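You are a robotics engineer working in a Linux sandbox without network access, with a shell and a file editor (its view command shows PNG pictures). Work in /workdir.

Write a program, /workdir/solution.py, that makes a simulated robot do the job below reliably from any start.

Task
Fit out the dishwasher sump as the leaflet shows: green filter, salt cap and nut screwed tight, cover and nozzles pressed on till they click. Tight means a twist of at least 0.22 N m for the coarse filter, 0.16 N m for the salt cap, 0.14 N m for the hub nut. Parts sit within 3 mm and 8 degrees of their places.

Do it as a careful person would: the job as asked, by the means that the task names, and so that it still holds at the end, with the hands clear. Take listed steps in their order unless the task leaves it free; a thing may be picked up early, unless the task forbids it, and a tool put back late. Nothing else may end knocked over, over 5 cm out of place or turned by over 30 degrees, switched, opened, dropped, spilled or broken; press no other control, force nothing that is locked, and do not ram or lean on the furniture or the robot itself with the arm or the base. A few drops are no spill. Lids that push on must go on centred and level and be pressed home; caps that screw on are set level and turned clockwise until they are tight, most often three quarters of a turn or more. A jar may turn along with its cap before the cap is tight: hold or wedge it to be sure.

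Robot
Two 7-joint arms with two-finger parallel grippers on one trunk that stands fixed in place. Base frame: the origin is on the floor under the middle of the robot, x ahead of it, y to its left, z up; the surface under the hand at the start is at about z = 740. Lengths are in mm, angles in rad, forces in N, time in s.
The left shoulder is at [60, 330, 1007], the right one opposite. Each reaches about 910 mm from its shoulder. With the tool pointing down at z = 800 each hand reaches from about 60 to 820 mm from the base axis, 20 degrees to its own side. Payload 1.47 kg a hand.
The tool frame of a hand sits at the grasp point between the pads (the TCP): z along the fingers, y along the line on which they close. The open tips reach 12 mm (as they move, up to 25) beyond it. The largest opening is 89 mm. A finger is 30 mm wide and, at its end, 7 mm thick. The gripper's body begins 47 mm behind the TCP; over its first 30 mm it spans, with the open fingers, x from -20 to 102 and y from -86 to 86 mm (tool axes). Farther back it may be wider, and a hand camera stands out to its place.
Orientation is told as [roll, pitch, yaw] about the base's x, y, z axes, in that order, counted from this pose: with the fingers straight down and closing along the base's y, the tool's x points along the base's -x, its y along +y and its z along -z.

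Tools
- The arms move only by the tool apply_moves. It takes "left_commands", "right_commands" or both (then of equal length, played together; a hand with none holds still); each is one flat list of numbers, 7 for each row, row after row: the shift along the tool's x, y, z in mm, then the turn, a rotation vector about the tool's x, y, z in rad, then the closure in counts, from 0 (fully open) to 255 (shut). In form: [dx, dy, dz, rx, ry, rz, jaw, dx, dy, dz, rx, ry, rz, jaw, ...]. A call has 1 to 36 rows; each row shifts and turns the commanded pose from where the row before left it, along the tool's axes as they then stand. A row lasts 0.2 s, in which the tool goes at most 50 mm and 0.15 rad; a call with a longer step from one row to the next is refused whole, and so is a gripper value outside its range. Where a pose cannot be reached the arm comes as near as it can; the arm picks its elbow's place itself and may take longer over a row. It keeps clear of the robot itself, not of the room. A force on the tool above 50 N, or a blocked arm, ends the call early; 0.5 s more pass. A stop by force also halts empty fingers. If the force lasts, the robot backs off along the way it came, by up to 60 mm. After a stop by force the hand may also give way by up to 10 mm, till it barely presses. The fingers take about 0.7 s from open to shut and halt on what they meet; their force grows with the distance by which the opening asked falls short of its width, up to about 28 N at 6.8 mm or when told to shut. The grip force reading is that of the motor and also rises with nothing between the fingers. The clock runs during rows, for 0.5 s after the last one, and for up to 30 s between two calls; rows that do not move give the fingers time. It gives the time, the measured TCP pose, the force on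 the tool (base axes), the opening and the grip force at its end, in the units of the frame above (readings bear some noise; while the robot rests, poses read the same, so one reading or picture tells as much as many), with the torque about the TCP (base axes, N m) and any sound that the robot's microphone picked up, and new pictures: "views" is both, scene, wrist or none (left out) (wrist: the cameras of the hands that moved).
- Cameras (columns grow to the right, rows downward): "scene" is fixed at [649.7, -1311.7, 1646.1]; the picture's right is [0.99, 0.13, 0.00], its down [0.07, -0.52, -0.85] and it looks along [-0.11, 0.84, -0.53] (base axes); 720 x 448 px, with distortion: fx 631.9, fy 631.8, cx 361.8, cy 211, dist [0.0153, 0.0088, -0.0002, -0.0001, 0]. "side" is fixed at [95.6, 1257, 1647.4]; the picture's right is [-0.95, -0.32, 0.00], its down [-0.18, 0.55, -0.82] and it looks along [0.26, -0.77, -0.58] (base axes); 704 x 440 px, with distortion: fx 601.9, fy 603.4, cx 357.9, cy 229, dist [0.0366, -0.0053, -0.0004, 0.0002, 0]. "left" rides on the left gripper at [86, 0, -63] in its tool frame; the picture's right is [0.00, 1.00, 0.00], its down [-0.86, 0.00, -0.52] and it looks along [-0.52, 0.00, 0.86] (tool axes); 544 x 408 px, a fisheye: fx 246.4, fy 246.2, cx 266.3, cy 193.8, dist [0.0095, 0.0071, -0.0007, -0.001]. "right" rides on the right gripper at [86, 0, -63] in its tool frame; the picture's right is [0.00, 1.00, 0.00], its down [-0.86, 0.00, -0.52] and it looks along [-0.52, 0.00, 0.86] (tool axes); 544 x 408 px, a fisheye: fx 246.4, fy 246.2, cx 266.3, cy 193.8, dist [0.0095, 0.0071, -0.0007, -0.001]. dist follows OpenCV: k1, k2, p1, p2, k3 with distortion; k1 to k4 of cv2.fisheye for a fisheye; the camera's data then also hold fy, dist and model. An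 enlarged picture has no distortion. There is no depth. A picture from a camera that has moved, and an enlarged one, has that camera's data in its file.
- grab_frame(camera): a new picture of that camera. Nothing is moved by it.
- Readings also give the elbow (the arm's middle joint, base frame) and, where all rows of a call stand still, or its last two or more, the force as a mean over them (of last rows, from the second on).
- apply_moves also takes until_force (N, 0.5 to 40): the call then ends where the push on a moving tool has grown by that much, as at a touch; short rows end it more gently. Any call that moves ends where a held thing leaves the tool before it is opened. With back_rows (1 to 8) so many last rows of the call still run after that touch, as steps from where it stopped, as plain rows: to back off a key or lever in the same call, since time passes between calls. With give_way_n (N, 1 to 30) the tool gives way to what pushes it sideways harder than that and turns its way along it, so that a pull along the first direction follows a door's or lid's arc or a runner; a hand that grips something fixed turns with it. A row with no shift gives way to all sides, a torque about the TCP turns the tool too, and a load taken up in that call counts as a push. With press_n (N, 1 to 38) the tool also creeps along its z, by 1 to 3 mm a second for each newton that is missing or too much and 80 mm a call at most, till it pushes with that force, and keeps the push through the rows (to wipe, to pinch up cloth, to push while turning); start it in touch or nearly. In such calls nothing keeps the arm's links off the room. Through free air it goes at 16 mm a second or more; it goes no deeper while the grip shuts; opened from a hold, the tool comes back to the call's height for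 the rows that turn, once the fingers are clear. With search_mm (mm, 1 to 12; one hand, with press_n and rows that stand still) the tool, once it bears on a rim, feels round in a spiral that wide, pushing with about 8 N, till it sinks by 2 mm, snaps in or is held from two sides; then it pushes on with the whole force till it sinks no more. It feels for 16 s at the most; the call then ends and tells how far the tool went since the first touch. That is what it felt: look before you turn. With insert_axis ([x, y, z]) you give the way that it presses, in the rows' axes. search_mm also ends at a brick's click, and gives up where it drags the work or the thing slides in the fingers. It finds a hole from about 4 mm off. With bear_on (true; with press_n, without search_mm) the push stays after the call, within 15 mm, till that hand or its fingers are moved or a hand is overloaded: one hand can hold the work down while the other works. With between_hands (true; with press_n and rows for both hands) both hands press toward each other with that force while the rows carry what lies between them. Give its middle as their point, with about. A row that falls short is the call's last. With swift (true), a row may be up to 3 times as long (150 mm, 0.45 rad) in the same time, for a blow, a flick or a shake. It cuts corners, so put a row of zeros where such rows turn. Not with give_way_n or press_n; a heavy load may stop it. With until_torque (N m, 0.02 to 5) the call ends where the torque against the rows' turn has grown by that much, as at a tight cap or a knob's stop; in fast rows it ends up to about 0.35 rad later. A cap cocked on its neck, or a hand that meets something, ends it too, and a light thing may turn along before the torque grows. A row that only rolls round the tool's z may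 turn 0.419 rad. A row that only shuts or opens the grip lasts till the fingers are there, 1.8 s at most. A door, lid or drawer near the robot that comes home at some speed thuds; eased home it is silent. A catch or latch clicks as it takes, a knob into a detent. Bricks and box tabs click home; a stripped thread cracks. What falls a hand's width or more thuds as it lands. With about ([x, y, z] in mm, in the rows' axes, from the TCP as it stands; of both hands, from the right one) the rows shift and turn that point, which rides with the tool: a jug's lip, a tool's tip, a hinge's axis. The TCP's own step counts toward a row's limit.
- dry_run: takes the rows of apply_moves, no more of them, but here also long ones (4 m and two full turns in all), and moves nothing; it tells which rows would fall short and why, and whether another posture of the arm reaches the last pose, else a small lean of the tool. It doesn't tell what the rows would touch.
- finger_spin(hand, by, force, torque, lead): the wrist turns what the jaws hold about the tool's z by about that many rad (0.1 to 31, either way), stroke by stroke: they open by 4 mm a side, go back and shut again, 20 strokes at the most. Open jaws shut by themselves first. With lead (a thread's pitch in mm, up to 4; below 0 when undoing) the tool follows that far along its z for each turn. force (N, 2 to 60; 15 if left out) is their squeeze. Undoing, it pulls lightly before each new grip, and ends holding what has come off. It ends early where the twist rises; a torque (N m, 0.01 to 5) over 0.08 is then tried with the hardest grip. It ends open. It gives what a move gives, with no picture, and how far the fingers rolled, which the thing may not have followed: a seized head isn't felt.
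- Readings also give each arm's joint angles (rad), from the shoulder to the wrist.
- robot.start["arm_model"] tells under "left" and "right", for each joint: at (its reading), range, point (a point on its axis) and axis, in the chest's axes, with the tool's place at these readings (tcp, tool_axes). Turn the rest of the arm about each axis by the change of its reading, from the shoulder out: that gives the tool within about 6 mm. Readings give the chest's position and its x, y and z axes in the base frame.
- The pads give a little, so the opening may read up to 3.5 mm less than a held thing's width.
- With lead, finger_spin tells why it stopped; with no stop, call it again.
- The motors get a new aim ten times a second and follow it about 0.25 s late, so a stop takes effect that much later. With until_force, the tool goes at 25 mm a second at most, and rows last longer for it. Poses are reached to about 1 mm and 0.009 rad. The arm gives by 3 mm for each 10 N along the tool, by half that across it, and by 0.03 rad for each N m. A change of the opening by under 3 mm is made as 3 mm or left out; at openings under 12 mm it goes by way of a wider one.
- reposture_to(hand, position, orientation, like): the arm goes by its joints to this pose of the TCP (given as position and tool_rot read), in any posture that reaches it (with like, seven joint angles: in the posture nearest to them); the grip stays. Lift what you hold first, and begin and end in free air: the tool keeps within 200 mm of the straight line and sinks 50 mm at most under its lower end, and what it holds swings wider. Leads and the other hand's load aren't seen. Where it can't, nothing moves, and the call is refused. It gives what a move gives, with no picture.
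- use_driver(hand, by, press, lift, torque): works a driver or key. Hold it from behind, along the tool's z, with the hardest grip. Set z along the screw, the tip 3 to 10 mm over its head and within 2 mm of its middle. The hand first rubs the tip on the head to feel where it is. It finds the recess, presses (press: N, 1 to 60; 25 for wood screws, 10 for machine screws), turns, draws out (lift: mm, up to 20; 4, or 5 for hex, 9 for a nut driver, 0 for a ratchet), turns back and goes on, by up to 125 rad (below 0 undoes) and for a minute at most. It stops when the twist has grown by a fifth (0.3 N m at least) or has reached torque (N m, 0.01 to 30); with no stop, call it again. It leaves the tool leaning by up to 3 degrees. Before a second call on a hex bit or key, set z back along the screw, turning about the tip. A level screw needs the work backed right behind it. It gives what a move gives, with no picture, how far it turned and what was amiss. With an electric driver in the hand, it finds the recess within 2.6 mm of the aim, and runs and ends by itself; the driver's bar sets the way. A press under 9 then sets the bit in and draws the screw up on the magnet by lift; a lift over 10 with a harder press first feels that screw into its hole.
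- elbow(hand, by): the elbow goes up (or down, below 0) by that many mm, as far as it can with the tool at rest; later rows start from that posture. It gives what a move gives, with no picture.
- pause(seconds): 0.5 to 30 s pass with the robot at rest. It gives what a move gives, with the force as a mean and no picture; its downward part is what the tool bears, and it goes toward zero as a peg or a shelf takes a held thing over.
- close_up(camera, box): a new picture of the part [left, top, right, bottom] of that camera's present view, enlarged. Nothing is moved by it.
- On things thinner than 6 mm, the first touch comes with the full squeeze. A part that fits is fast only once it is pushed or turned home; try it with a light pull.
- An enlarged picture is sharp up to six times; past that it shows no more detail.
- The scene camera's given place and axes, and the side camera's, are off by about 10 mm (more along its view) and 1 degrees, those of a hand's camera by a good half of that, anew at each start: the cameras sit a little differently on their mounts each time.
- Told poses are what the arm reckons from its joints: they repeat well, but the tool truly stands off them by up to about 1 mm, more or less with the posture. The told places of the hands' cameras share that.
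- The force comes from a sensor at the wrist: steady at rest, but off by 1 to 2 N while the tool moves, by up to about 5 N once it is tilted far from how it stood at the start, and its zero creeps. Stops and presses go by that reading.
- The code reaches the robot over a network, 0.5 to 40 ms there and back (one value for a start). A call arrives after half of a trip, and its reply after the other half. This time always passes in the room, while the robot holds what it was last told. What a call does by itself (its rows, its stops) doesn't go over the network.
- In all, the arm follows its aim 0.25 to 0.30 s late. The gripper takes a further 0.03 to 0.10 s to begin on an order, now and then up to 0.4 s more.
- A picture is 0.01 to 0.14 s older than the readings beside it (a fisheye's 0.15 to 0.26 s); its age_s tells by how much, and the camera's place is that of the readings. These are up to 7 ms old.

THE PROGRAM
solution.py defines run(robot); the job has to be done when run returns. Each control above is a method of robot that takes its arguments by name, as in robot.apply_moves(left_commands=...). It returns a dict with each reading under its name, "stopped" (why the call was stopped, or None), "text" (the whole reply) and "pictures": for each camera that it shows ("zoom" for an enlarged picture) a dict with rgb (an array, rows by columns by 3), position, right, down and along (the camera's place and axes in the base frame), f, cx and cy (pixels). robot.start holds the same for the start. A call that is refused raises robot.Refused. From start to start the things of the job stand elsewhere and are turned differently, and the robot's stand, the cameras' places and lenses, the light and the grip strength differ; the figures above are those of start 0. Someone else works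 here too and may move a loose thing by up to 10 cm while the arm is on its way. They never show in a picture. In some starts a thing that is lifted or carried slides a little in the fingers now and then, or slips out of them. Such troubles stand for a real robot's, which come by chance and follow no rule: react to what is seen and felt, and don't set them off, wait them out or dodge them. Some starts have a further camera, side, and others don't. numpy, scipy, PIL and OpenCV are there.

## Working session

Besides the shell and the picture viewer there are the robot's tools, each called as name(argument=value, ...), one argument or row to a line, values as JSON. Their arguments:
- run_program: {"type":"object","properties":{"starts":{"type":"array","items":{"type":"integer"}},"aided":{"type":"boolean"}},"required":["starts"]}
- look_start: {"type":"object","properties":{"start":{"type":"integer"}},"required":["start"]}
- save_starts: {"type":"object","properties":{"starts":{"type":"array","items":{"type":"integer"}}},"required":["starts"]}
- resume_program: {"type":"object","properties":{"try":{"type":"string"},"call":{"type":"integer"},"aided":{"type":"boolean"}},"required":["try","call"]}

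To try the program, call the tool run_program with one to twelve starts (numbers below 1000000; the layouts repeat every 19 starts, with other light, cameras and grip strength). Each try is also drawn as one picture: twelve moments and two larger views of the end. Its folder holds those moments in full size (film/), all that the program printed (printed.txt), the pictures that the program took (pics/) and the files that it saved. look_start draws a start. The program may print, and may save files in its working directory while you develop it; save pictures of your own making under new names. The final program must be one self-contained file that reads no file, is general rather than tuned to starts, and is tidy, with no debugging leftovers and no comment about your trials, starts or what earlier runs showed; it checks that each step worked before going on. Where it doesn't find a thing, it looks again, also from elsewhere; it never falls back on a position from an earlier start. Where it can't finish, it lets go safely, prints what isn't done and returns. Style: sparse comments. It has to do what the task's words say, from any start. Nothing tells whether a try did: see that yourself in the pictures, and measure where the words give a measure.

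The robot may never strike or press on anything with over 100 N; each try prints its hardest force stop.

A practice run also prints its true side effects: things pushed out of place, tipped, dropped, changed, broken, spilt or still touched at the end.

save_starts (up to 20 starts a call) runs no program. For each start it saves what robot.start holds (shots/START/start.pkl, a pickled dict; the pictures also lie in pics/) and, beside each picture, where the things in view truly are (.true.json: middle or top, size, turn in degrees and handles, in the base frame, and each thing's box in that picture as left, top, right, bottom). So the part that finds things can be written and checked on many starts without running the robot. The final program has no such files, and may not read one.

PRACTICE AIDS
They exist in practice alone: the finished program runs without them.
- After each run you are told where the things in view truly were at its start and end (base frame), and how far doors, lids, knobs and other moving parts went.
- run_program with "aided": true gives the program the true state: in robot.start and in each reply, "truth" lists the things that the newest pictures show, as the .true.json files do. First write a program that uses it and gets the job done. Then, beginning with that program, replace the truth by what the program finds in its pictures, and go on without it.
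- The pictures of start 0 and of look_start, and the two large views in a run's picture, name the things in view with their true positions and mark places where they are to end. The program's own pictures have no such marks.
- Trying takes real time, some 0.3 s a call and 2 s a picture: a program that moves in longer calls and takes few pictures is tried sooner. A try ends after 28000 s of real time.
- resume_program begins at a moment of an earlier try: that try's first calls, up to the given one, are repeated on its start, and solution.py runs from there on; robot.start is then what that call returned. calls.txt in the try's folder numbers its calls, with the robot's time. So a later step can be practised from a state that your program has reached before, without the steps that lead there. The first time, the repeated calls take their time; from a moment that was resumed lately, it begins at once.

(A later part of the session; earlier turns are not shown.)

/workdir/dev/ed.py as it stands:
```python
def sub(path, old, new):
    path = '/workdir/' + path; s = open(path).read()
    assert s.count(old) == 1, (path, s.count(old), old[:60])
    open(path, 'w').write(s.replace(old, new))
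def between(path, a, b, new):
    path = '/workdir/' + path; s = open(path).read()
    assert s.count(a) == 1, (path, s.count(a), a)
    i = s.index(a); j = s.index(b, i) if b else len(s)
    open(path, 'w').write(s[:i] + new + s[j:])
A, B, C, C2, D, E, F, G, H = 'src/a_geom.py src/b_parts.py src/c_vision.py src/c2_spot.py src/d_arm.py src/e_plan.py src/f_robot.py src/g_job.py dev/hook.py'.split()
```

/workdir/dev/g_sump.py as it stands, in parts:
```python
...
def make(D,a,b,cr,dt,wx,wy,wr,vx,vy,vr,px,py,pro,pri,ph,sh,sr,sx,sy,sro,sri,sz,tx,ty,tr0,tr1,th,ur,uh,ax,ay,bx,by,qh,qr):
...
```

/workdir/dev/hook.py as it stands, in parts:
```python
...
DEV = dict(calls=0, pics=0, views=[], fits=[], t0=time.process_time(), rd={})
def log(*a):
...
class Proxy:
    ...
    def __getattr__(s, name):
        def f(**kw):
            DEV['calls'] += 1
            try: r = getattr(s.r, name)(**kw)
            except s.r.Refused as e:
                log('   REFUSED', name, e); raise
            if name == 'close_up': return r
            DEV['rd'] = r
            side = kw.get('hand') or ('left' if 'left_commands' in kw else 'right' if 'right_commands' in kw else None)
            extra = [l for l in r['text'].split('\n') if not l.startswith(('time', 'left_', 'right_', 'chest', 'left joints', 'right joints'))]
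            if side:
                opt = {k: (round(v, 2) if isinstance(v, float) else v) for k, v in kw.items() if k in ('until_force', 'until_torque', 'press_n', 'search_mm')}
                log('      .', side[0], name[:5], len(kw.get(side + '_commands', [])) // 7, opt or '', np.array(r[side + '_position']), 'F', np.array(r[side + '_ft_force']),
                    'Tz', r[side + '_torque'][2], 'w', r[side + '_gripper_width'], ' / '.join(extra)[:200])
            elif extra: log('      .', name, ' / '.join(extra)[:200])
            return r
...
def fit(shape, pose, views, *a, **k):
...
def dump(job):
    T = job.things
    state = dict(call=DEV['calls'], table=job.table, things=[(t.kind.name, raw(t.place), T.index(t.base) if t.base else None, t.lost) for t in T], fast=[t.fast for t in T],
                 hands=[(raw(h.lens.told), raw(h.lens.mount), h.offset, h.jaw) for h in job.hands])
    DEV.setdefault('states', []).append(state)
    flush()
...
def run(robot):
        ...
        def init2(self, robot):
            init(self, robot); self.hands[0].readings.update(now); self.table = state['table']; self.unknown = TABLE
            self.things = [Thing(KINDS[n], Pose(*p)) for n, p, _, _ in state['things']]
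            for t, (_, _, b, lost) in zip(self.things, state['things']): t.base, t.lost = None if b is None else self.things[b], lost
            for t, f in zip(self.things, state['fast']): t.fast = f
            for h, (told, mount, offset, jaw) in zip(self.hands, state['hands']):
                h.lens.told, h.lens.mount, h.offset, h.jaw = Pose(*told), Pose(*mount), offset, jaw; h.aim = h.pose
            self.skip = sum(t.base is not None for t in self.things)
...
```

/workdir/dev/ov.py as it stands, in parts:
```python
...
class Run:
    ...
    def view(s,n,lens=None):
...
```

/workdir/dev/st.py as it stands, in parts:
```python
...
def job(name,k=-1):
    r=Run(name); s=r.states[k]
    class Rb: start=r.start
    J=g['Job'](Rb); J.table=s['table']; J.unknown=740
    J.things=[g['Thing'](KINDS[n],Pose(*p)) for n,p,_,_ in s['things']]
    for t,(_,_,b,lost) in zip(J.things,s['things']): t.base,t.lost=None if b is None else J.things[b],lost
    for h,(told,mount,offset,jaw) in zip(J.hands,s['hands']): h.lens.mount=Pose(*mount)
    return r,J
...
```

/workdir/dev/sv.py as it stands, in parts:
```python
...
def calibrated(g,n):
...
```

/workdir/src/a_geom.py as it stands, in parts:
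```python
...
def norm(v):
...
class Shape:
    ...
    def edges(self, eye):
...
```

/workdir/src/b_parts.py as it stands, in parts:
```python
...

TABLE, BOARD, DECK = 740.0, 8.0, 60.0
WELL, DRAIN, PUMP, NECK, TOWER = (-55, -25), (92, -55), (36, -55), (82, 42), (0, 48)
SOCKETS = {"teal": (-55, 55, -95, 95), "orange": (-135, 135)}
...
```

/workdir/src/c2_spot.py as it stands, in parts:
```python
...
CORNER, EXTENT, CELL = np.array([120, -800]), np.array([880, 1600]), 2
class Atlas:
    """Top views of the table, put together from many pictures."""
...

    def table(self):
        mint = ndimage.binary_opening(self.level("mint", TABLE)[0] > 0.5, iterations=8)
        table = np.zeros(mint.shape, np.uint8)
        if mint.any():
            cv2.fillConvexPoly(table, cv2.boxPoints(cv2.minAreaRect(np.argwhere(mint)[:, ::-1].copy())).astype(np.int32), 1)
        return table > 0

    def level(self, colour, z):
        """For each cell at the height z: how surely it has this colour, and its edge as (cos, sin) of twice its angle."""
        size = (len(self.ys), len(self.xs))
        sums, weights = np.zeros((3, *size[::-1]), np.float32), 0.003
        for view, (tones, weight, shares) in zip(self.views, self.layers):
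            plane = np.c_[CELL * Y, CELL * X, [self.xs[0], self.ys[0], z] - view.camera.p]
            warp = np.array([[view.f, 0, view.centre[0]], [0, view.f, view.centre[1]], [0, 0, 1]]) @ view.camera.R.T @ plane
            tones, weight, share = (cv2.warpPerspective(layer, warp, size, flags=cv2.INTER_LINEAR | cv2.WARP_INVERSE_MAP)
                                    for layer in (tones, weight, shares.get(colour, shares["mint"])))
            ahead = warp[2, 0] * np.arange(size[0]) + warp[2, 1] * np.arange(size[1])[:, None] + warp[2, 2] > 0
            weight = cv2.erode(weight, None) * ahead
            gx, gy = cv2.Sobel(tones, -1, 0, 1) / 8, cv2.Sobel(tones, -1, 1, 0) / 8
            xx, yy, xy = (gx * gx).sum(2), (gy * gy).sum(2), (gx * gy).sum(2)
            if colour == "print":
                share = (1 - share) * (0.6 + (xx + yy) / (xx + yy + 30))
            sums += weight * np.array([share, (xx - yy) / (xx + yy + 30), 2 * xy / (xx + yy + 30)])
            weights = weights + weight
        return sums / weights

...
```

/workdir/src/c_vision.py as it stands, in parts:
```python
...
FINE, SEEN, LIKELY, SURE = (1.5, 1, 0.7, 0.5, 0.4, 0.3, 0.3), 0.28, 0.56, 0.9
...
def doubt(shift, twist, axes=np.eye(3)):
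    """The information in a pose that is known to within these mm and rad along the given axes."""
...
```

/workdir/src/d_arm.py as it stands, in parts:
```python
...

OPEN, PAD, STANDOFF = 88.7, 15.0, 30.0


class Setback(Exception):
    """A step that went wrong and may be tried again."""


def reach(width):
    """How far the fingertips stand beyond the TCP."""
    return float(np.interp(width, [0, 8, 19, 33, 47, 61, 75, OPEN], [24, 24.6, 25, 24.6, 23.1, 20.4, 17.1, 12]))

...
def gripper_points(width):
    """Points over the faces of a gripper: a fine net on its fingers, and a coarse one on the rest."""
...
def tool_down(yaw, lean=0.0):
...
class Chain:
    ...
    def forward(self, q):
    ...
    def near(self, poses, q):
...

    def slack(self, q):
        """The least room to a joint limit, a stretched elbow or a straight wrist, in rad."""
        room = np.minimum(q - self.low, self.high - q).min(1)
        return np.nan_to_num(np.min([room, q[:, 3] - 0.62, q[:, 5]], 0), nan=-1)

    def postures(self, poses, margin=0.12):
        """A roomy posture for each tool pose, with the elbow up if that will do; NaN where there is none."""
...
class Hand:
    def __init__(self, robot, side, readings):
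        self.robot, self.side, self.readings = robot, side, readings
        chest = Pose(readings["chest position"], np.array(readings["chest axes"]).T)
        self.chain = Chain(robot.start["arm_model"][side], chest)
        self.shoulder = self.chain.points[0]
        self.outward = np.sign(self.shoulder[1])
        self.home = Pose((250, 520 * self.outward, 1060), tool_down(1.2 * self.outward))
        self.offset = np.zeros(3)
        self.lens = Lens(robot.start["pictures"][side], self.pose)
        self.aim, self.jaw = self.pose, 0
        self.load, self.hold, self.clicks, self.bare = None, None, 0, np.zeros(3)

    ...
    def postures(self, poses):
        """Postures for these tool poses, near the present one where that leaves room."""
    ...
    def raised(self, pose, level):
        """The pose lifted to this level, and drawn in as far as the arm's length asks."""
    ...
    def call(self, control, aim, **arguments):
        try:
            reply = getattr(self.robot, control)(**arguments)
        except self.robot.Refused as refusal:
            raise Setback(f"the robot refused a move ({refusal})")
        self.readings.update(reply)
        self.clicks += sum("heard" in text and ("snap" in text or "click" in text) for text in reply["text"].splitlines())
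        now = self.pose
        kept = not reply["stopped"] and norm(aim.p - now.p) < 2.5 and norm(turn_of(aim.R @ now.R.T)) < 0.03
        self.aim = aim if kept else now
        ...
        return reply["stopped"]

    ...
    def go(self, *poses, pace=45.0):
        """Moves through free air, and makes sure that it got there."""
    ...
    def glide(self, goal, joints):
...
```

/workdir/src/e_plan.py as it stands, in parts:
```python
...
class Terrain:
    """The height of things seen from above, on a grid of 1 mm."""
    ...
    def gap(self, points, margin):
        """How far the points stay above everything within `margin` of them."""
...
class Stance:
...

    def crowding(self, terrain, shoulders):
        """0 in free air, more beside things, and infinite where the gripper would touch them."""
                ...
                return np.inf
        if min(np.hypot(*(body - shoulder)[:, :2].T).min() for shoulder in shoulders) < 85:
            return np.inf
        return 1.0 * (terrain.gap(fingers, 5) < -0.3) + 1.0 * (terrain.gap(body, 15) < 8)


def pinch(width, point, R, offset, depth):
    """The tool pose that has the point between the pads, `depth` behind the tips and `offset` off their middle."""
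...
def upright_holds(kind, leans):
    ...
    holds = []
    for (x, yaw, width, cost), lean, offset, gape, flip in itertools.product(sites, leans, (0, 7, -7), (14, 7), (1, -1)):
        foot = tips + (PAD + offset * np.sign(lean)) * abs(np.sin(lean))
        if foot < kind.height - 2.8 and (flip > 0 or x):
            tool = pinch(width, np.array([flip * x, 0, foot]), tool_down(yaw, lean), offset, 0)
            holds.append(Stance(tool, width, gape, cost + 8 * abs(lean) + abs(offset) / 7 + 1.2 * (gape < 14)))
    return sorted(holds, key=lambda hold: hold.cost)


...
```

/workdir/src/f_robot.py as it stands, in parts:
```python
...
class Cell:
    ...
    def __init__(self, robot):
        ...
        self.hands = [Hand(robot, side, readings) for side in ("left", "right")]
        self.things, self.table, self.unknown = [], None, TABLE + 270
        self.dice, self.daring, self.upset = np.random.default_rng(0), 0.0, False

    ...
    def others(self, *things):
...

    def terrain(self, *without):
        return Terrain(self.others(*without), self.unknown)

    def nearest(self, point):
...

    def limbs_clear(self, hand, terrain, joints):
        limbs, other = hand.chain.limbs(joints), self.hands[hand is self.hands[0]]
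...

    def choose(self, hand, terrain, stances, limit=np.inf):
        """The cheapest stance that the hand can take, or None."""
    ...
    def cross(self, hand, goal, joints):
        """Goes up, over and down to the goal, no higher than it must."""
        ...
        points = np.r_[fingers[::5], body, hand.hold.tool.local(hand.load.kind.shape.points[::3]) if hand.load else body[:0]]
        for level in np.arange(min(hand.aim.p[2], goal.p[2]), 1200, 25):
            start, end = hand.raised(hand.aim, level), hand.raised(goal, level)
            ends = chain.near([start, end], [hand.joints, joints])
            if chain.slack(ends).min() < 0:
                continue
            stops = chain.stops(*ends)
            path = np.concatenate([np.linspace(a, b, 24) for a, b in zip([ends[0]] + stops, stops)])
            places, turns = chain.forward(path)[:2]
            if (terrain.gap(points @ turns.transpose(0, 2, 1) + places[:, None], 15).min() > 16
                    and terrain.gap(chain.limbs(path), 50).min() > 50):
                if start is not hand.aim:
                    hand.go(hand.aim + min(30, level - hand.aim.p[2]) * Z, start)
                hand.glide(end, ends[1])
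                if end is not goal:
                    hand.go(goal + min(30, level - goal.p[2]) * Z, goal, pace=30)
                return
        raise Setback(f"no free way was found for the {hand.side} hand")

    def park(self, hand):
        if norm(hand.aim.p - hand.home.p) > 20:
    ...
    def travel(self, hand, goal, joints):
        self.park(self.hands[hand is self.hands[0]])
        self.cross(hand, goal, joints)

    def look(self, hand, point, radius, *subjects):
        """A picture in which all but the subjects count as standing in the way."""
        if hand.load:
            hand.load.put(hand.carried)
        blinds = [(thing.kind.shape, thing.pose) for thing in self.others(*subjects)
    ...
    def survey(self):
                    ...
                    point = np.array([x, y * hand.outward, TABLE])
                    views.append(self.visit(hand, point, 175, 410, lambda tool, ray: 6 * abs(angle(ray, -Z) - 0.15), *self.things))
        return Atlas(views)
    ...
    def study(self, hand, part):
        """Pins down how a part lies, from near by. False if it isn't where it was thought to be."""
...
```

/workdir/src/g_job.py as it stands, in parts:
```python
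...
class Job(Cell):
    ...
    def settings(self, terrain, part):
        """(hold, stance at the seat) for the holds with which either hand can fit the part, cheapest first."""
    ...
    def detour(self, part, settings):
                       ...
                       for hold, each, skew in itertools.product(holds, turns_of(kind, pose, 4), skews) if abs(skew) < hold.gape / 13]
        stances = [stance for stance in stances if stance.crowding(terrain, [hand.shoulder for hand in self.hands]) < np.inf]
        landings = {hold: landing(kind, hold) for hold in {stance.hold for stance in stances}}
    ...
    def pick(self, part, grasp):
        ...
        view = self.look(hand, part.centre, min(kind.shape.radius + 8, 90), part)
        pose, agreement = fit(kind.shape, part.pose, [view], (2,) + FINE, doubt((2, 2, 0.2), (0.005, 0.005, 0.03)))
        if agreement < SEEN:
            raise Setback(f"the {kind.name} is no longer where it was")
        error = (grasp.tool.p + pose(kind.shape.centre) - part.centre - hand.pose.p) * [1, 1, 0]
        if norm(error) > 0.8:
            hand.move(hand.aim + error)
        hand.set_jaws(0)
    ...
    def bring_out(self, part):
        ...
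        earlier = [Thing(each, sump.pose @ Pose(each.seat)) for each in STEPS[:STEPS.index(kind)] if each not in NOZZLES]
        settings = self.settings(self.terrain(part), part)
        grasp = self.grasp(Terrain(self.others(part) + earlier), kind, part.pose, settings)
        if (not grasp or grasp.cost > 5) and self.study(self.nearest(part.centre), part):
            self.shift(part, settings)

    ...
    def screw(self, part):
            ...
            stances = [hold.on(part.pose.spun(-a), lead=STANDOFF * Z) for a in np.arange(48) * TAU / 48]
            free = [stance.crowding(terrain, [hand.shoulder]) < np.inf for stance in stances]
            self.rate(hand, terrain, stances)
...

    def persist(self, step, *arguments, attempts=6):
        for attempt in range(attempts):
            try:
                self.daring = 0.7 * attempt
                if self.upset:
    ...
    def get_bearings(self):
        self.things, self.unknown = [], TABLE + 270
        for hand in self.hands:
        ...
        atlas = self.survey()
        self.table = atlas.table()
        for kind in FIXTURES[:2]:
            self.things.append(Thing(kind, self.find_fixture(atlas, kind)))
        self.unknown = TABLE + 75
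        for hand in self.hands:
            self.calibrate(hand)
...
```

```bash
cd /workdir; grep -v "      \. " runs/044_start50/log.txt | awk '/bring_out hub/{p=1} p' | sed 's/ moved.*//' | cut -c1-200 | head -14; echo ...; awk '/===== hub nut/{p=1} p' runs/044_start50/log.txt | tail -42 | sed 's/ moved.*//;s/head pan.*//' | cut -c1-230 | head -32
```

```text
 123  169.6 > bring_out hub nut
 123  169.6 > settings  hub nut
 123  169.6 < settings  cpu 2.6
 123  169.6 > study left hub nut
 135  218.8     fit#24 study hub nut v [30, 31] score 1.12 [655.34  78.86 739.73] tilt 0.6>53 yaw -35.5
 135  218.8     fit#25 settle hub nut v [30, 31] score 0.82 [655.38  78.91 739.73] tilt 0.3>59 yaw -36.1
 135  218.8 < study True cpu 1.0
 135  218.8 > detour hub nut 
 135  218.8 < detour <left cost 0.3 [655.45  79.02 768.92] tilt 0.3>59 yaw 8.9 w 30+14 q [ 0.4   0.83  0.    1.4   0.01  0.91 -2.59]> <left cost 0.2 [400.   300.   778.19] tilt 0.0>0 yaw -30.0 w 30+14
 135  218.8 > pick hub nut <left cost 0.3 [655.45  79.02 768.92] tilt 0.3>59 yaw 8.9 w 30+14 q [ 0.4   0.83  0.    1.4   0.01  0.91 -2.59]>
 142  235.5     fit#26 pick hub nut v [32] score 0.00 [655.38  78.91 739.73] tilt 0.3>59 yaw -36.1
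 142  235.5   ! SETBACK in pick the hub nut is no longer where it was
 142  235.5   ! SETBACK in bring_out the hub nut is no longer where it was
 142  235.5 > withdraw 
...
 929 1303.0       . l apply 2  [667.3 101.8 871.6] F [-1.2 -0.1 -1.3] Tz 0.01 w 88.4 
 931 1304.1     fit#162 study hub nut v [159, 160] score 1.09 [655.49  78.89 739.94] tilt 0.6>-20 yaw -55.3
 931 1304.1     fit#163 settle hub nut v [159, 160] score 0.80 [655.55  78.86 739.94] tilt 0.2>-19 yaw -55.4
 931 1304.1 < study True cpu 1.4
 931 1304.1 > settings  hub nut
 931 1304.1 < settings  cpu 2.5
 931 1304.1 > dislodge hub nut 
 931 1304.1 > detour hub nut 
 931 1304.1 < detour <left cost 7.9 [664.7   89.44 773.27] tilt 34.5>49 yaw 49.8 w 30+14 q [ 0.19  1.19  0.    0.78  0.51  1.5  -2.2 ]> <left cost 5.1 [473.03 287.93 782.34] tilt 34.4>-120 yaw -120.0 w 30+14 q [ 0.3   0.19 -0.    
 931 1304.1 > pick hub nut <left cost 7.9 [664.7   89.44 773.27] tilt 34.5>49 yaw 49.8 w 30+14 q [ 0.19  1.19  0.    0.78  0.51  1.5  -2.2 ]>
 932 1309.3       . l apply 1  [667.3 101.8 871.8] F [-0.8 -0.2 -1.4] Tz 0.02 w 43.6 
 933 1313.0       . l repos 0  [660.7  90.4 837.4] F [-0.4  0.7 -1.2] Tz 0.05 w 43.6 
 934 1314.7       . l apply 2  [665.4  89.2 813.3] F [-0.5  0.7 -1. ] Tz 0.06 w 43.6 
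 935 1317.0       . l apply 9 {'until_force': 6} [664.8  89.3 773.6] F [-0.2  0.7 -1. ] Tz 0.04 w 43.6 
 937 1318.1     fit#164 pick hub nut v [161] score 0.77 [655.56  79.03 739.98] tilt 0.3>-104 yaw -55.4
 938 1320.1       . l apply 1  [665.   89.4 773.9] F [-0.5  0.4  1.2] Tz 0.04 w 28.4 
 939 1321.4       . l apply 4  [665.1  89.8 808.1] F [-0.3  0.4 -0.8] Tz 0.04 w 28.4 
 939 1321.4 > put_down left <left cost 5.1 [473.03 287.93 782.34] tilt 34.4>-120 yaw -120.0 w 30+14 q [ 0.3   0.19 -0.    2.48 -1.12  0.66  2.33]>
 940 1322.9       . l apply 4  [651.2  92.2 932.8] F [-0.4  0.5 -1.4] Tz 0.05 w 28.4 
 941 1322.9    REFUSED reposture_to it found no way there; nothing
 941 1322.9   ! SETBACK in put_down the robot refused a move (it found no way there; nothing
 941 1322.9   ! SETBACK in dislodge the robot refused a move (it found no way there; nothing
 941 1322.9 > withdraw 
 942 1324.2       . l apply 4  [651.5  92.3 972.8] F [-0.2  0.3 -0.6] Tz -0.01 w 0.0 heard: thud / stopped in row 4 (left hand): the held thing left the tool; the commanded pose is now the measured one
 942 1324.2   ! SETBACK in withdraw the hub nut slipped from the fingers
 942 1324.2 > withdraw 
 942 1324.2 > regain 
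 943 1325.8       . l apply 1  [651.7  92.4 972.9] F [-0.2  0.3 -0.9] Tz 0.02 w 88.8 
 943 1325.8   ! SETBACK in regain no free way was found for the left hand
 943 1325.8 > withdraw 
 943 1325.8 > regain 
 943 1325.8   ! SETBACK in regain no free way was found for the left hand
```

```bash
cd /workdir; ./py dev/ov.py 044_start50 /tmp/top.png -c 4 -s 330 24 26 164; grep -n "SETBACK in pick" runs/044_start50/log.txt | wc -l;  grep -v "      \. " runs/044_start50/log.txt | grep -E "fit#[0-9]+ pick hub|> pick hub" | sed 's/ moved.*//' | cut -c1-170
```

```text
6
 135  218.8 > pick hub nut <left cost 0.3 [655.45  79.02 768.92] tilt 0.3>59 yaw 8.9 w 30+14 q [ 0.4   0.83  0.    1.4   0.01  0.91 -2.59]>
 142  235.5     fit#26 pick hub nut v [32] score 0.00 [655.38  78.91 739.73] tilt 0.3>59 yaw -36.1
 160  260.2 > pick hub nut <left cost 0.9 [655.4   78.97 768.99] tilt 0.2>75 yaw -2.4 w 30+14 q [ 0.05  0.91  0.5   1.38 -0.47  0.97 -2.53]>
 168  276.9     fit#30 pick hub nut v [37] score 0.00 [655.37  78.85 739.8 ] tilt 0.2>75 yaw -47.4
 686  891.3 > pick hub nut <left cost 1.3 [655.55  79.01 769.  ] tilt 0.3>67 yaw 4.8 w 30+14 q [ 0.4   0.83  0.    1.4   0.01  0.91 -2.66]>
 693  906.9     fit#117 pick hub nut v [117] score 0.00 [655.5   78.88 739.81] tilt 0.3>67 yaw 94.8
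 711  932.9 > pick hub nut <left cost 1.8 [655.49  79.05 768.9 ] tilt 0.2>59 yaw -9.5 w 30+14 q [ 0.05  0.91  0.5   1.38 -0.47  0.97 -2.66]>
 719  949.4     fit#121 pick hub nut v [122] score 0.00 [655.42  78.94 739.71] tilt 0.2>59 yaw 5.5
 810 1069.7 > pick hub nut <left cost 1.6 [655.64  78.7  769.32] tilt 0.2>-43 yaw -14.7 w 30+14 q [ 0.05  0.91  0.5   1.37 -0.47  0.98 -2.75]>
 816 1084.6     fit#139 pick hub nut v [139] score 0.00 [655.56  78.78 740.13] tilt 0.2>-43 yaw 0.3
 883 1207.0 > pick hub nut <left cost 1.6 [655.45  78.92 768.98] tilt 0.2>-18 yaw -14.7 w 30+14 q [ 0.05  0.91  0.5   1.37 -0.47  0.98 -2.75]>
 889 1220.8     fit#154 pick hub nut v [152] score 0.00 [655.33  78.96 739.8 ] tilt 0.2>-18 yaw 0.3
 931 1304.1 > pick hub nut <left cost 7.9 [664.7   89.44 773.27] tilt 34.5>49 yaw 49.8 w 30+14 q [ 0.19  1.19  0.    0.78  0.51  1.5  -2.2 ]>
 937 1318.1     fit#164 pick hub nut v [161] score 0.77 [655.56  79.03 739.98] tilt 0.3>-104 yaw -55.4
```

View /tmp/top.png

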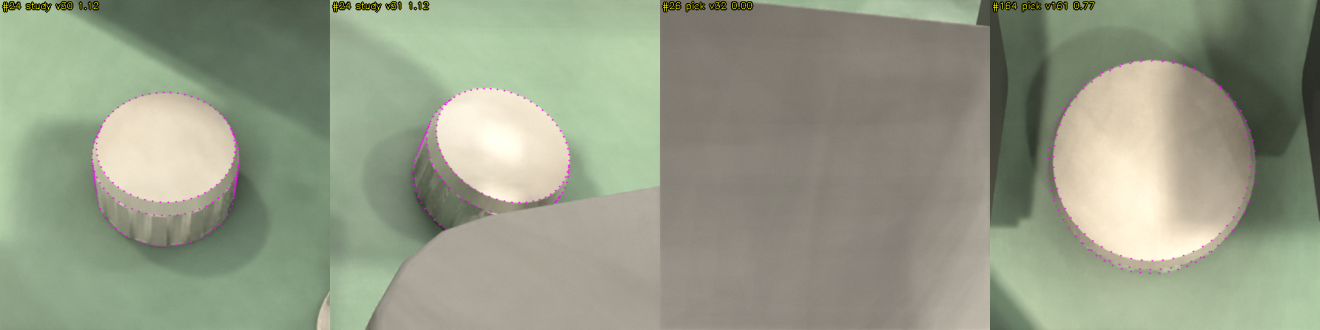

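```bash
cd /workdir; grep -v "      \. " runs/044_start45/log.txt | grep -E "bring_out|detour|dislodge|turn_arm|SETBACK|=====.*nut|pick hub" | sed 's/ moved.*//' | cut -c1-200 | head -32; echo; grep -B14 "SETBACK in plug" runs/044_start49/log.txt | sed 's/head pan.*//' | cut -c1-200
```

```text
 112  167.3 > bring_out hub nut
 112  167.3 < bring_out None cpu 3.4
 112  167.3 > bring_out teal nozzle
 120  207.3 > detour teal nozzle 
 120  207.3 < detour <right cost 3.0 [ 747.41 -104.83  770.33] tilt 10.0>-105 yaw -105.4 w 18+12 q [ 0.28  1.1   0.    0.95  0.18  1.01 -1.11]> <right cost 2.0 [460.   -87.71 770.02] tilt 46.8>-90 yaw
 134  235.5 < bring_out None cpu 11.9
 134  235.5 > bring_out impeller
 134  235.5 < bring_out None cpu 4.0
 134  235.5 > bring_out orange nozzle
 145  256.9 > detour orange nozzle 
 145  256.9 < detour <right cost 4.3 [ 626.97 -109.7   768.32] tilt 10.0>-79 yaw 100.6 w 18+12 q [0.32 0.7  0.   1.65 0.25 0.78 1.53]> <right cost 1.8 [ 644.62 -457.33  769.17] tilt 9.9>-150 yaw 30.0 
 160  282.1 < bring_out None cpu 7.3
 160  282.1 > bring_out teal nozzle
 602  808.0 > bring_out hub nut
 602  808.0 > bring_out teal nozzle
 602  808.0 > bring_out teal nozzle
 690  899.1 ===== hub nut cpu 147
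 701  918.5 > dislodge hub nut 
 701  918.5 > detour hub nut 
 701  918.5 > turn_arm 0.34795755169448883 0.2
 721  956.8 < turn_arm None cpu 4.1
 721  956.8 > detour hub nut 
 721  956.8   ! SETBACK in dislodge no way was found to take the hub nut
 727  966.6 > turn_arm  0.1
 747 1004.5 < turn_arm None cpu 5.8
 755 1018.2 > dislodge hub nut 
 755 1018.2 > detour hub nut 
 755 1018.2 > turn_arm 0.3166193431141999 0.2
 776 1066.3 < turn_arm None cpu 4.6
 776 1066.3 > detour hub nut 
 776 1066.3   ! SETBACK in dislodge no way was found to take the hub nut
 782 1075.9 > turn_arm  0.1

 848 1176.5 > settings  teal nozzle
 848 1176.5 < settings  cpu 0.3
 848 1176.5 > pick teal nozzle <left cost 2.1 [ 332.47 -139.78  767.56] tilt 4.1>90 yaw -90.1 w 18+12 q [1.04 0.5  0.   2.01 0.07 0.57 2.55]>
 849 1178.6       . l apply 1  [ 250.1  520.  1059.9] F [-0.3  0.2  0. ] Tz 0.02 w 30.7 
 850 1181.5       . r repos 0  [ 294.2 -340.4  937.9] F [ 0.4  0.2 -0.1] Tz 0.01 w 88.8 
 851 1184.4       . r repos 0  [ 250.1 -520.3 1059.5] F [ 0.4  0.  -0.1] Tz 0.01 w 88.8 
 852 1188.6       . l repos 0  [291.4 189.4 933.4] F [-0.3  0.5  0.3] Tz 0.02 w 30.7 
 853 1191.8       . l repos 0  [ 332.7 -139.9  807.1] F [0.1 0.1 0. ] Tz 0.02 w 30.7 
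 854 1194.2       . l apply 9 {'until_force': 6} [ 332.5 -139.5  766.7] F [-0.1  0.7  0.3] Tz 0.02 w 30.7 
 856 1195.3     fit#150 pick teal nozzle v [138] score 0.81 [ 332.62 -167.06  749.64] tilt 89.9>90 yaw 0.6 moved [0.13 0.05 0.21] [ 0.1  -0.    0.32]
 857 1196.5       . l apply 1  [ 332.5 -139.5  767.1] F [-0.1  0.6  0.2] Tz 0.02 w 17.5 
 858 1197.9       . l apply 4  [ 332.6 -139.3  802.7] F [-0.5  0.3 -0.2] Tz 0.02 w 17.5 
 860 1199.0     fit#151 check_grip teal nozzle v [139] score 0.87 [ 332.91 -167.05  786.07] tilt 89.9>90 yaw 0.8 moved [0.19 0.05 0.7 ] [ 0.15 -0.   -0.05]
 860 1199.0 > plug left
 860 1199.0   ! SETBACK in plug the teal nozzle can't be fitted with this grip
```

```bash
cd /workdir; cat > /tmp/e5.py <<'E'
from ed import *
between(C2,"    def table(self):","    def level(self",'''    def table(self):
        """The cells of the table's top, whose ends are taken from its front half."""
        mint = ndimage.binary_opening(self.level("mint", TABLE)[0] > 0.5, iterations=8)
        rows, table = np.flatnonzero(mint.sum(1) > 60), np.zeros_like(mint)
        if len(rows):
            columns = np.flatnonzero(mint[rows[0]:rows[0] + 175].sum(0) > 12)
            table[rows[0]:rows[-1], columns[0]:columns[-1]] = True
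        return table

''')
sub(B,"TABLE, BOARD, DECK = 740.0, 8.0, 60.0\n","TABLE, FURNITURE, BOARD, DECK = 740.0, 1060.0, 8.0, 60.0\n")
sub(E,"""    def crowding(self, terrain, shoulders):""","""    def crowding(self, terrain):""")
sub(E,"""        if min(np.hypot(*(body - shoulder)[:, :2].T).min() for shoulder in shoulders) < 85:
            return np.inf
""","")
sub(E,"""        foot = tips + (PAD + offset * np.sign(lean)) * abs(np.sin(lean))
        if foot < kind.height - 2.8 and (flip > 0 or x):
            tool = pinch(width, np.array([flip * x, 0, foot]), tool_down(yaw, lean), offset, 0)
""","""        rise = (PAD + offset * np.sign(lean)) * abs(np.sin(lean))
        if rise < (kind.height - tips - 2) / 2 and (flip > 0 or x):
            tool = pinch(width, np.array([flip * x, 0, tips + rise]), tool_down(yaw, lean), offset, 0)
""")
sub(D,'''class Setback(Exception):
    """A step that went wrong and may be tried again."""
''','''class Setback(Exception):
    """A step that went wrong and may be tried again."""


class Refusal(Setback):
    """A move that the robot would not make."""
''')
sub(D,'raise Setback(f"the robot refused a move ({refusal})")','raise Refusal(f"the robot refused a move ({refusal})")')
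sub(D,'''    def slack(self, q):''','''    def carry(self, q, points):
        """Where these points of the tool frame are in each posture."""
        places, turns = self.forward(q)[:2]
        return points @ turns.transpose(0, 2, 1) + places[:, None]

    def slack(self, q):''')
sub(D,"self.load, self.hold, self.clicks, self.bare = None, None, 0, np.zeros(3)","self.load, self.hold, self.clicks, self.bare, self.shunned = None, None, 0, np.zeros(3), []")
sub(D,"OPEN, PAD, STANDOFF = 88.7, 15.0, 30.0\n","OPEN, PAD, STANDOFF = 88.7, 15.0, 30.0\nMAST = np.array([-100.0, 0.0, 0.0])\n")
sub(F,"self.things, self.table, self.unknown = [], None, TABLE + 270","self.things, self.table, self.unknown, self.room = [], None, FURNITURE, TABLE")
sub(F,"""    def terrain(self, *without):
        return Terrain(self.others(*without), self.unknown)
""","""    def terrain(self, *without, besides=()):
        return Terrain([*self.others(*without), *besides], np.maximum(self.unknown, self.room))
""")
between(F,"    def limbs_clear(","    def choose(",'''    def arm_clear(self, hand, terrain, joints):
        """Which of these postures keep the arm off the things and off the robot itself."""
        limbs, other = hand.chain.limbs(joints), self.hands[hand is self.hands[0]]
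        gripper = hand.chain.carry(joints, gripper_points(round(OPEN))[1][::8])
        clear = terrain.gap(limbs, 50) > 50
        for points, post, room in ((limbs, other.shoulder, 215), (limbs, other.home.p, 180), (limbs, MAST, 115),
                                   (gripper, other.shoulder, 150), (gripper, hand.shoulder, 88), (gripper, MAST, 150)):
            clear &= np.linalg.norm((points - post)[..., :2], axis=-1).min(-1) > room
        return clear

    def rate(self, hand, terrain, stances):
        """Gives each stance its posture, and adds to its cost how cramped it is."""
        for stance in stances:
            stance.hand = hand
            stance.cost += stance.crowding(terrain) + self.daring * self.dice.random()
        free = [stance for stance in stances if stance.cost < np.inf]
        if free:
            joints = hand.postures([stance.tool for stance in free])
            leads = hand.chain.near([stance.tool + stance.lead for stance in free], joints)
            slack = np.minimum(hand.chain.slack(joints), hand.chain.slack(leads) + 0.05)
            fine = self.arm_clear(hand, terrain, np.nan_to_num(joints)) & self.arm_clear(hand, terrain, np.nan_to_num(leads))
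            costs = 6 * np.maximum(0.35 - slack, 0) + 0.05 * np.abs(joints - hand.joints).sum(1)
            costs += sum(4 * (np.abs(joints - posture).max(1) < 0.25) for posture in hand.shunned)
            for stance, posture, cost in zip(free, joints, np.where(fine & (slack > 0.1), costs, np.inf)):
                stance.joints, stance.cost = posture, stance.cost + cost

''')
between(F,"        for level in np.arange(min(hand.aim","    def park(",'''        for level in np.arange(min(hand.aim.p[2], goal.p[2]), 1200, 25):
            start, end = hand.raised(hand.aim, level), hand.raised(goal, level)
            ends = chain.near([start, end], [hand.joints, joints])
            if chain.slack(ends[int(start is hand.aim):]).min() < -0.1 or np.isnan(ends).any():
                continue
            stops = chain.stops(*ends)
            path = np.concatenate([np.linspace(a, b, 24) for a, b in zip([ends[0]] + stops, stops)])
            if terrain.gap(chain.carry(path, points), 15).min() > 16 and terrain.gap(chain.limbs(path), 50).min() > 50:
                if start is not hand.aim:
                    hand.go(hand.aim + min(30, level - hand.aim.p[2]) * Z, start)
                with contextlib.suppress(Refusal):
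                    hand.glide(end, ends[1])
                    if end is not goal:
                        hand.go(goal + min(30, level - goal.p[2]) * Z, goal, pace=30)
                    return
        raise Setback(f"no free way was found for the {hand.side} hand")

''')
sub(F,"""        self.park(self.hands[hand is self.hands[0]])
        self.cross(hand, goal, joints)
""","""        self.park(self.hands[hand is self.hands[0]])
        try:
            self.cross(hand, goal, joints)
        except Setback:
            hand.shunned.append(joints)
            raise
""")
sub(F,"point, 175, 410, lambda","point, 175, 450, lambda")
sub(G,"stance.crowding(terrain, [hand.shoulder for hand in self.hands])","stance.crowding(terrain)")
sub(G,"stance.crowding(terrain, [hand.shoulder])","stance.crowding(terrain)")
sub(G,"""        pose, agreement = fit(kind.shape, part.pose, [view], (2,) + FINE, doubt((2, 2, 0.2), (0.005, 0.005, 0.03)))
        if agreement < SEEN:
            raise Setback(f"the {kind.name} is no longer where it was")
""","""        pose, agreement = fit(kind.shape, part.pose, [view], (2,) + FINE, doubt((2, 2, 0.2), (0.005, 0.005, 0.03)))
        if len(view.edges(kind.shape, part.pose)[0]) < 30:
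            pose = part.pose
        elif agreement < SEEN:
            raise Setback(f"the {kind.name} is no longer where it was")
""")
sub(G,"""        settings = self.settings(self.terrain(part), part)
        grasp = self.grasp(Terrain(self.others(part) + earlier), kind, part.pose, settings)
        if (not grasp or grasp.cost > 5) and self.study(self.nearest(part.centre), part):
""","""        settings, later = self.settings(self.terrain(part), part), self.terrain(part, besides=earlier)
        grasp = self.grasp(later, kind, part.pose, settings)
        if (not grasp or grasp.crowding(later)) and self.study(self.nearest(part.centre), part):
""")
sub(G,"self.things, self.unknown = [], TABLE + 270","self.things, self.unknown = [], FURNITURE")
sub(G,"""        self.table = atlas.table()
""","""        self.table = atlas.table()
        rear = atlas.xs > atlas.xs[self.table.any(1).argmax()] + 380
        furnished = rear[:, None] & ~ndimage.binary_dilation(self.table, iterations=8)
        self.room = np.where(furnished, FURNITURE, TABLE).repeat(CELL, 0).repeat(CELL, 1)
""")
sub(G,"attempts=6):","attempts=8):")
sub(G,"self.daring = 0.7 * attempt","self.daring = 0.5 * attempt")
sub(H,"log('   REFUSED', name, e); raise","log('   REFUSED', name, e, np.array(DEV['rd'].get(str(kw.get('hand')) + '_joint angles', 0)), np.array(kw.get('like', 0)), np.array(kw.get('position', 0))); raise")
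sub(H,"if not l.startswith(('time',","if not l.startswith(('time', 'head pan',")
sub(H,"state = dict(call=DEV['calls'], table=job.table,","state = dict(call=DEV['calls'], table=job.table, room=job.room,")
sub(H,"self.table = state['table'];","self.table = state['table']; self.room = state['room'];")
sub('dev/st.py',"J.table=s['table'];","J.table=s['table']; J.room=s.get('room',740);")
E
./py /tmp/e5.py; cat > /tmp/t10.py <<'E'
from st import *
import sv,sys
def cases():
    if sys.argv[1]=='0':
        for n in range(19,38): yield n,sv.calibrated(g,n)[2]
    else:
        for d in sorted(glob.glob('/workdir/runs/04[34]_*')):
            r=Run(d.split('/')[-1])
            if len(r.views)>=18: yield int(d[-2:]),[r.view(k) for k in range(18)]
for n,V in cases():
    c=CORNER+CELL*np.argwhere(Atlas(V).table()); print(n%19,c.min(0),c.max(0),np.ptp(c[:,1]),end=' | ')
E
./py /tmp/t10.py 0 > /tmp/o0 & ./py /tmp/t10.py 1; wait; echo; cat /tmp/o0
```

```text
1 [ 292 -602] [900 624] 1226 | 2 [ 294 -552] [906 666] 1218 | 3 [ 250 -544] [906 666] 1210 | 4 [ 388 -704] [904 524] 1228 | 6 [ 192 -606] [886 624] 1230 | 7 [ 392 -560] [902 682] 1242 | 8 [ 250 -552] [902 670] 1222 | 9 [ 292 -498] [904 718] 1216 | 10 [ 244 -656] [906 572] 1228 | 11 [ 294 -706] [906 524] 1230 | 12 [ 294 -604] [900 624] 1228 | 
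0 [ 294 -504] [932 720] 1224 | 1 [ 294 -602] [922 620] 1222 | 2 [ 294 -550] [924 672] 1222 | 3 [ 244 -556] [930 672] 1228 | 4 [ 394 -692] [934 526] 1218 | 5 [ 194 -702] [890 522] 1224 | 6 [ 192 -606] [892 622] 1228 | 7 [ 392 -554] [912 674] 1228 | 8 [ 246 -556] [938 672] 1228 | 9 [ 294 -504] [932 722] 1226 | 10 [ 244 -662] [944 572] 1234 | 11 [ 294 -706] [932 524] 1230 | 12 [ 290 -604] [926 622] 1226 | 13 [ 394 -606] [928 624] 1230 | 14 [ 292 -556] [916 674] 1230 | 15 [ 292 -506] [920 720] 1226 | 16 [ 342 -706] [934 526] 1232 | 17 [ 342 -656] [922 574] 1230 | 18 [ 340 -658] [918 572] 1230 | 
```

```bash
cd /workdir && ./mk.sh && wc -l solution.py src/* && cat mk.sh && cat dev/config.json && cat dev/sum.sh
```

```text
1987 solution.py
  1987 solution.py
   221 src/a_geom.py
    93 src/b_parts.py
   120 src/c2_spot.py
   152 src/c_vision.py
   320 src/d_arm.py
   164 src/e_plan.py
   251 src/f_robot.py
   548 src/g_job.py
  3856 total
#!/bin/sh
# mk.sh [final] : builds solution.py
cd /workdir
F="src/a_geom.py src/b_parts.py src/c_vision.py src/c2_spot.py src/d_arm.py src/e_plan.py src/f_robot.py src/g_job.py"
if [ "$1" = final ]; then ./build.sh $F; else ./build.sh $F dev/hook.py; fi
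{}
#!/bin/bash
# sum.sh RUNNO : short account of each try of a run
for d in /workdir/runs/$1_*; do echo "== $d: $(grep -c ===== $d/log.txt) steps, $(tail -1 $d/log.txt)"; grep -E "SETBACK|REFUSED|Traceback|Error|> search|> press_home|> unload|> turn_arm|> bring_outX|heard: [^s]" $d/log.txt | cut -c1-170 | awk '{k=$0; sub(/^ *[0-9]+ +[0-9.]+/,"",k); if (c[k]++<2) print}' | head -${2:-14}; done
```

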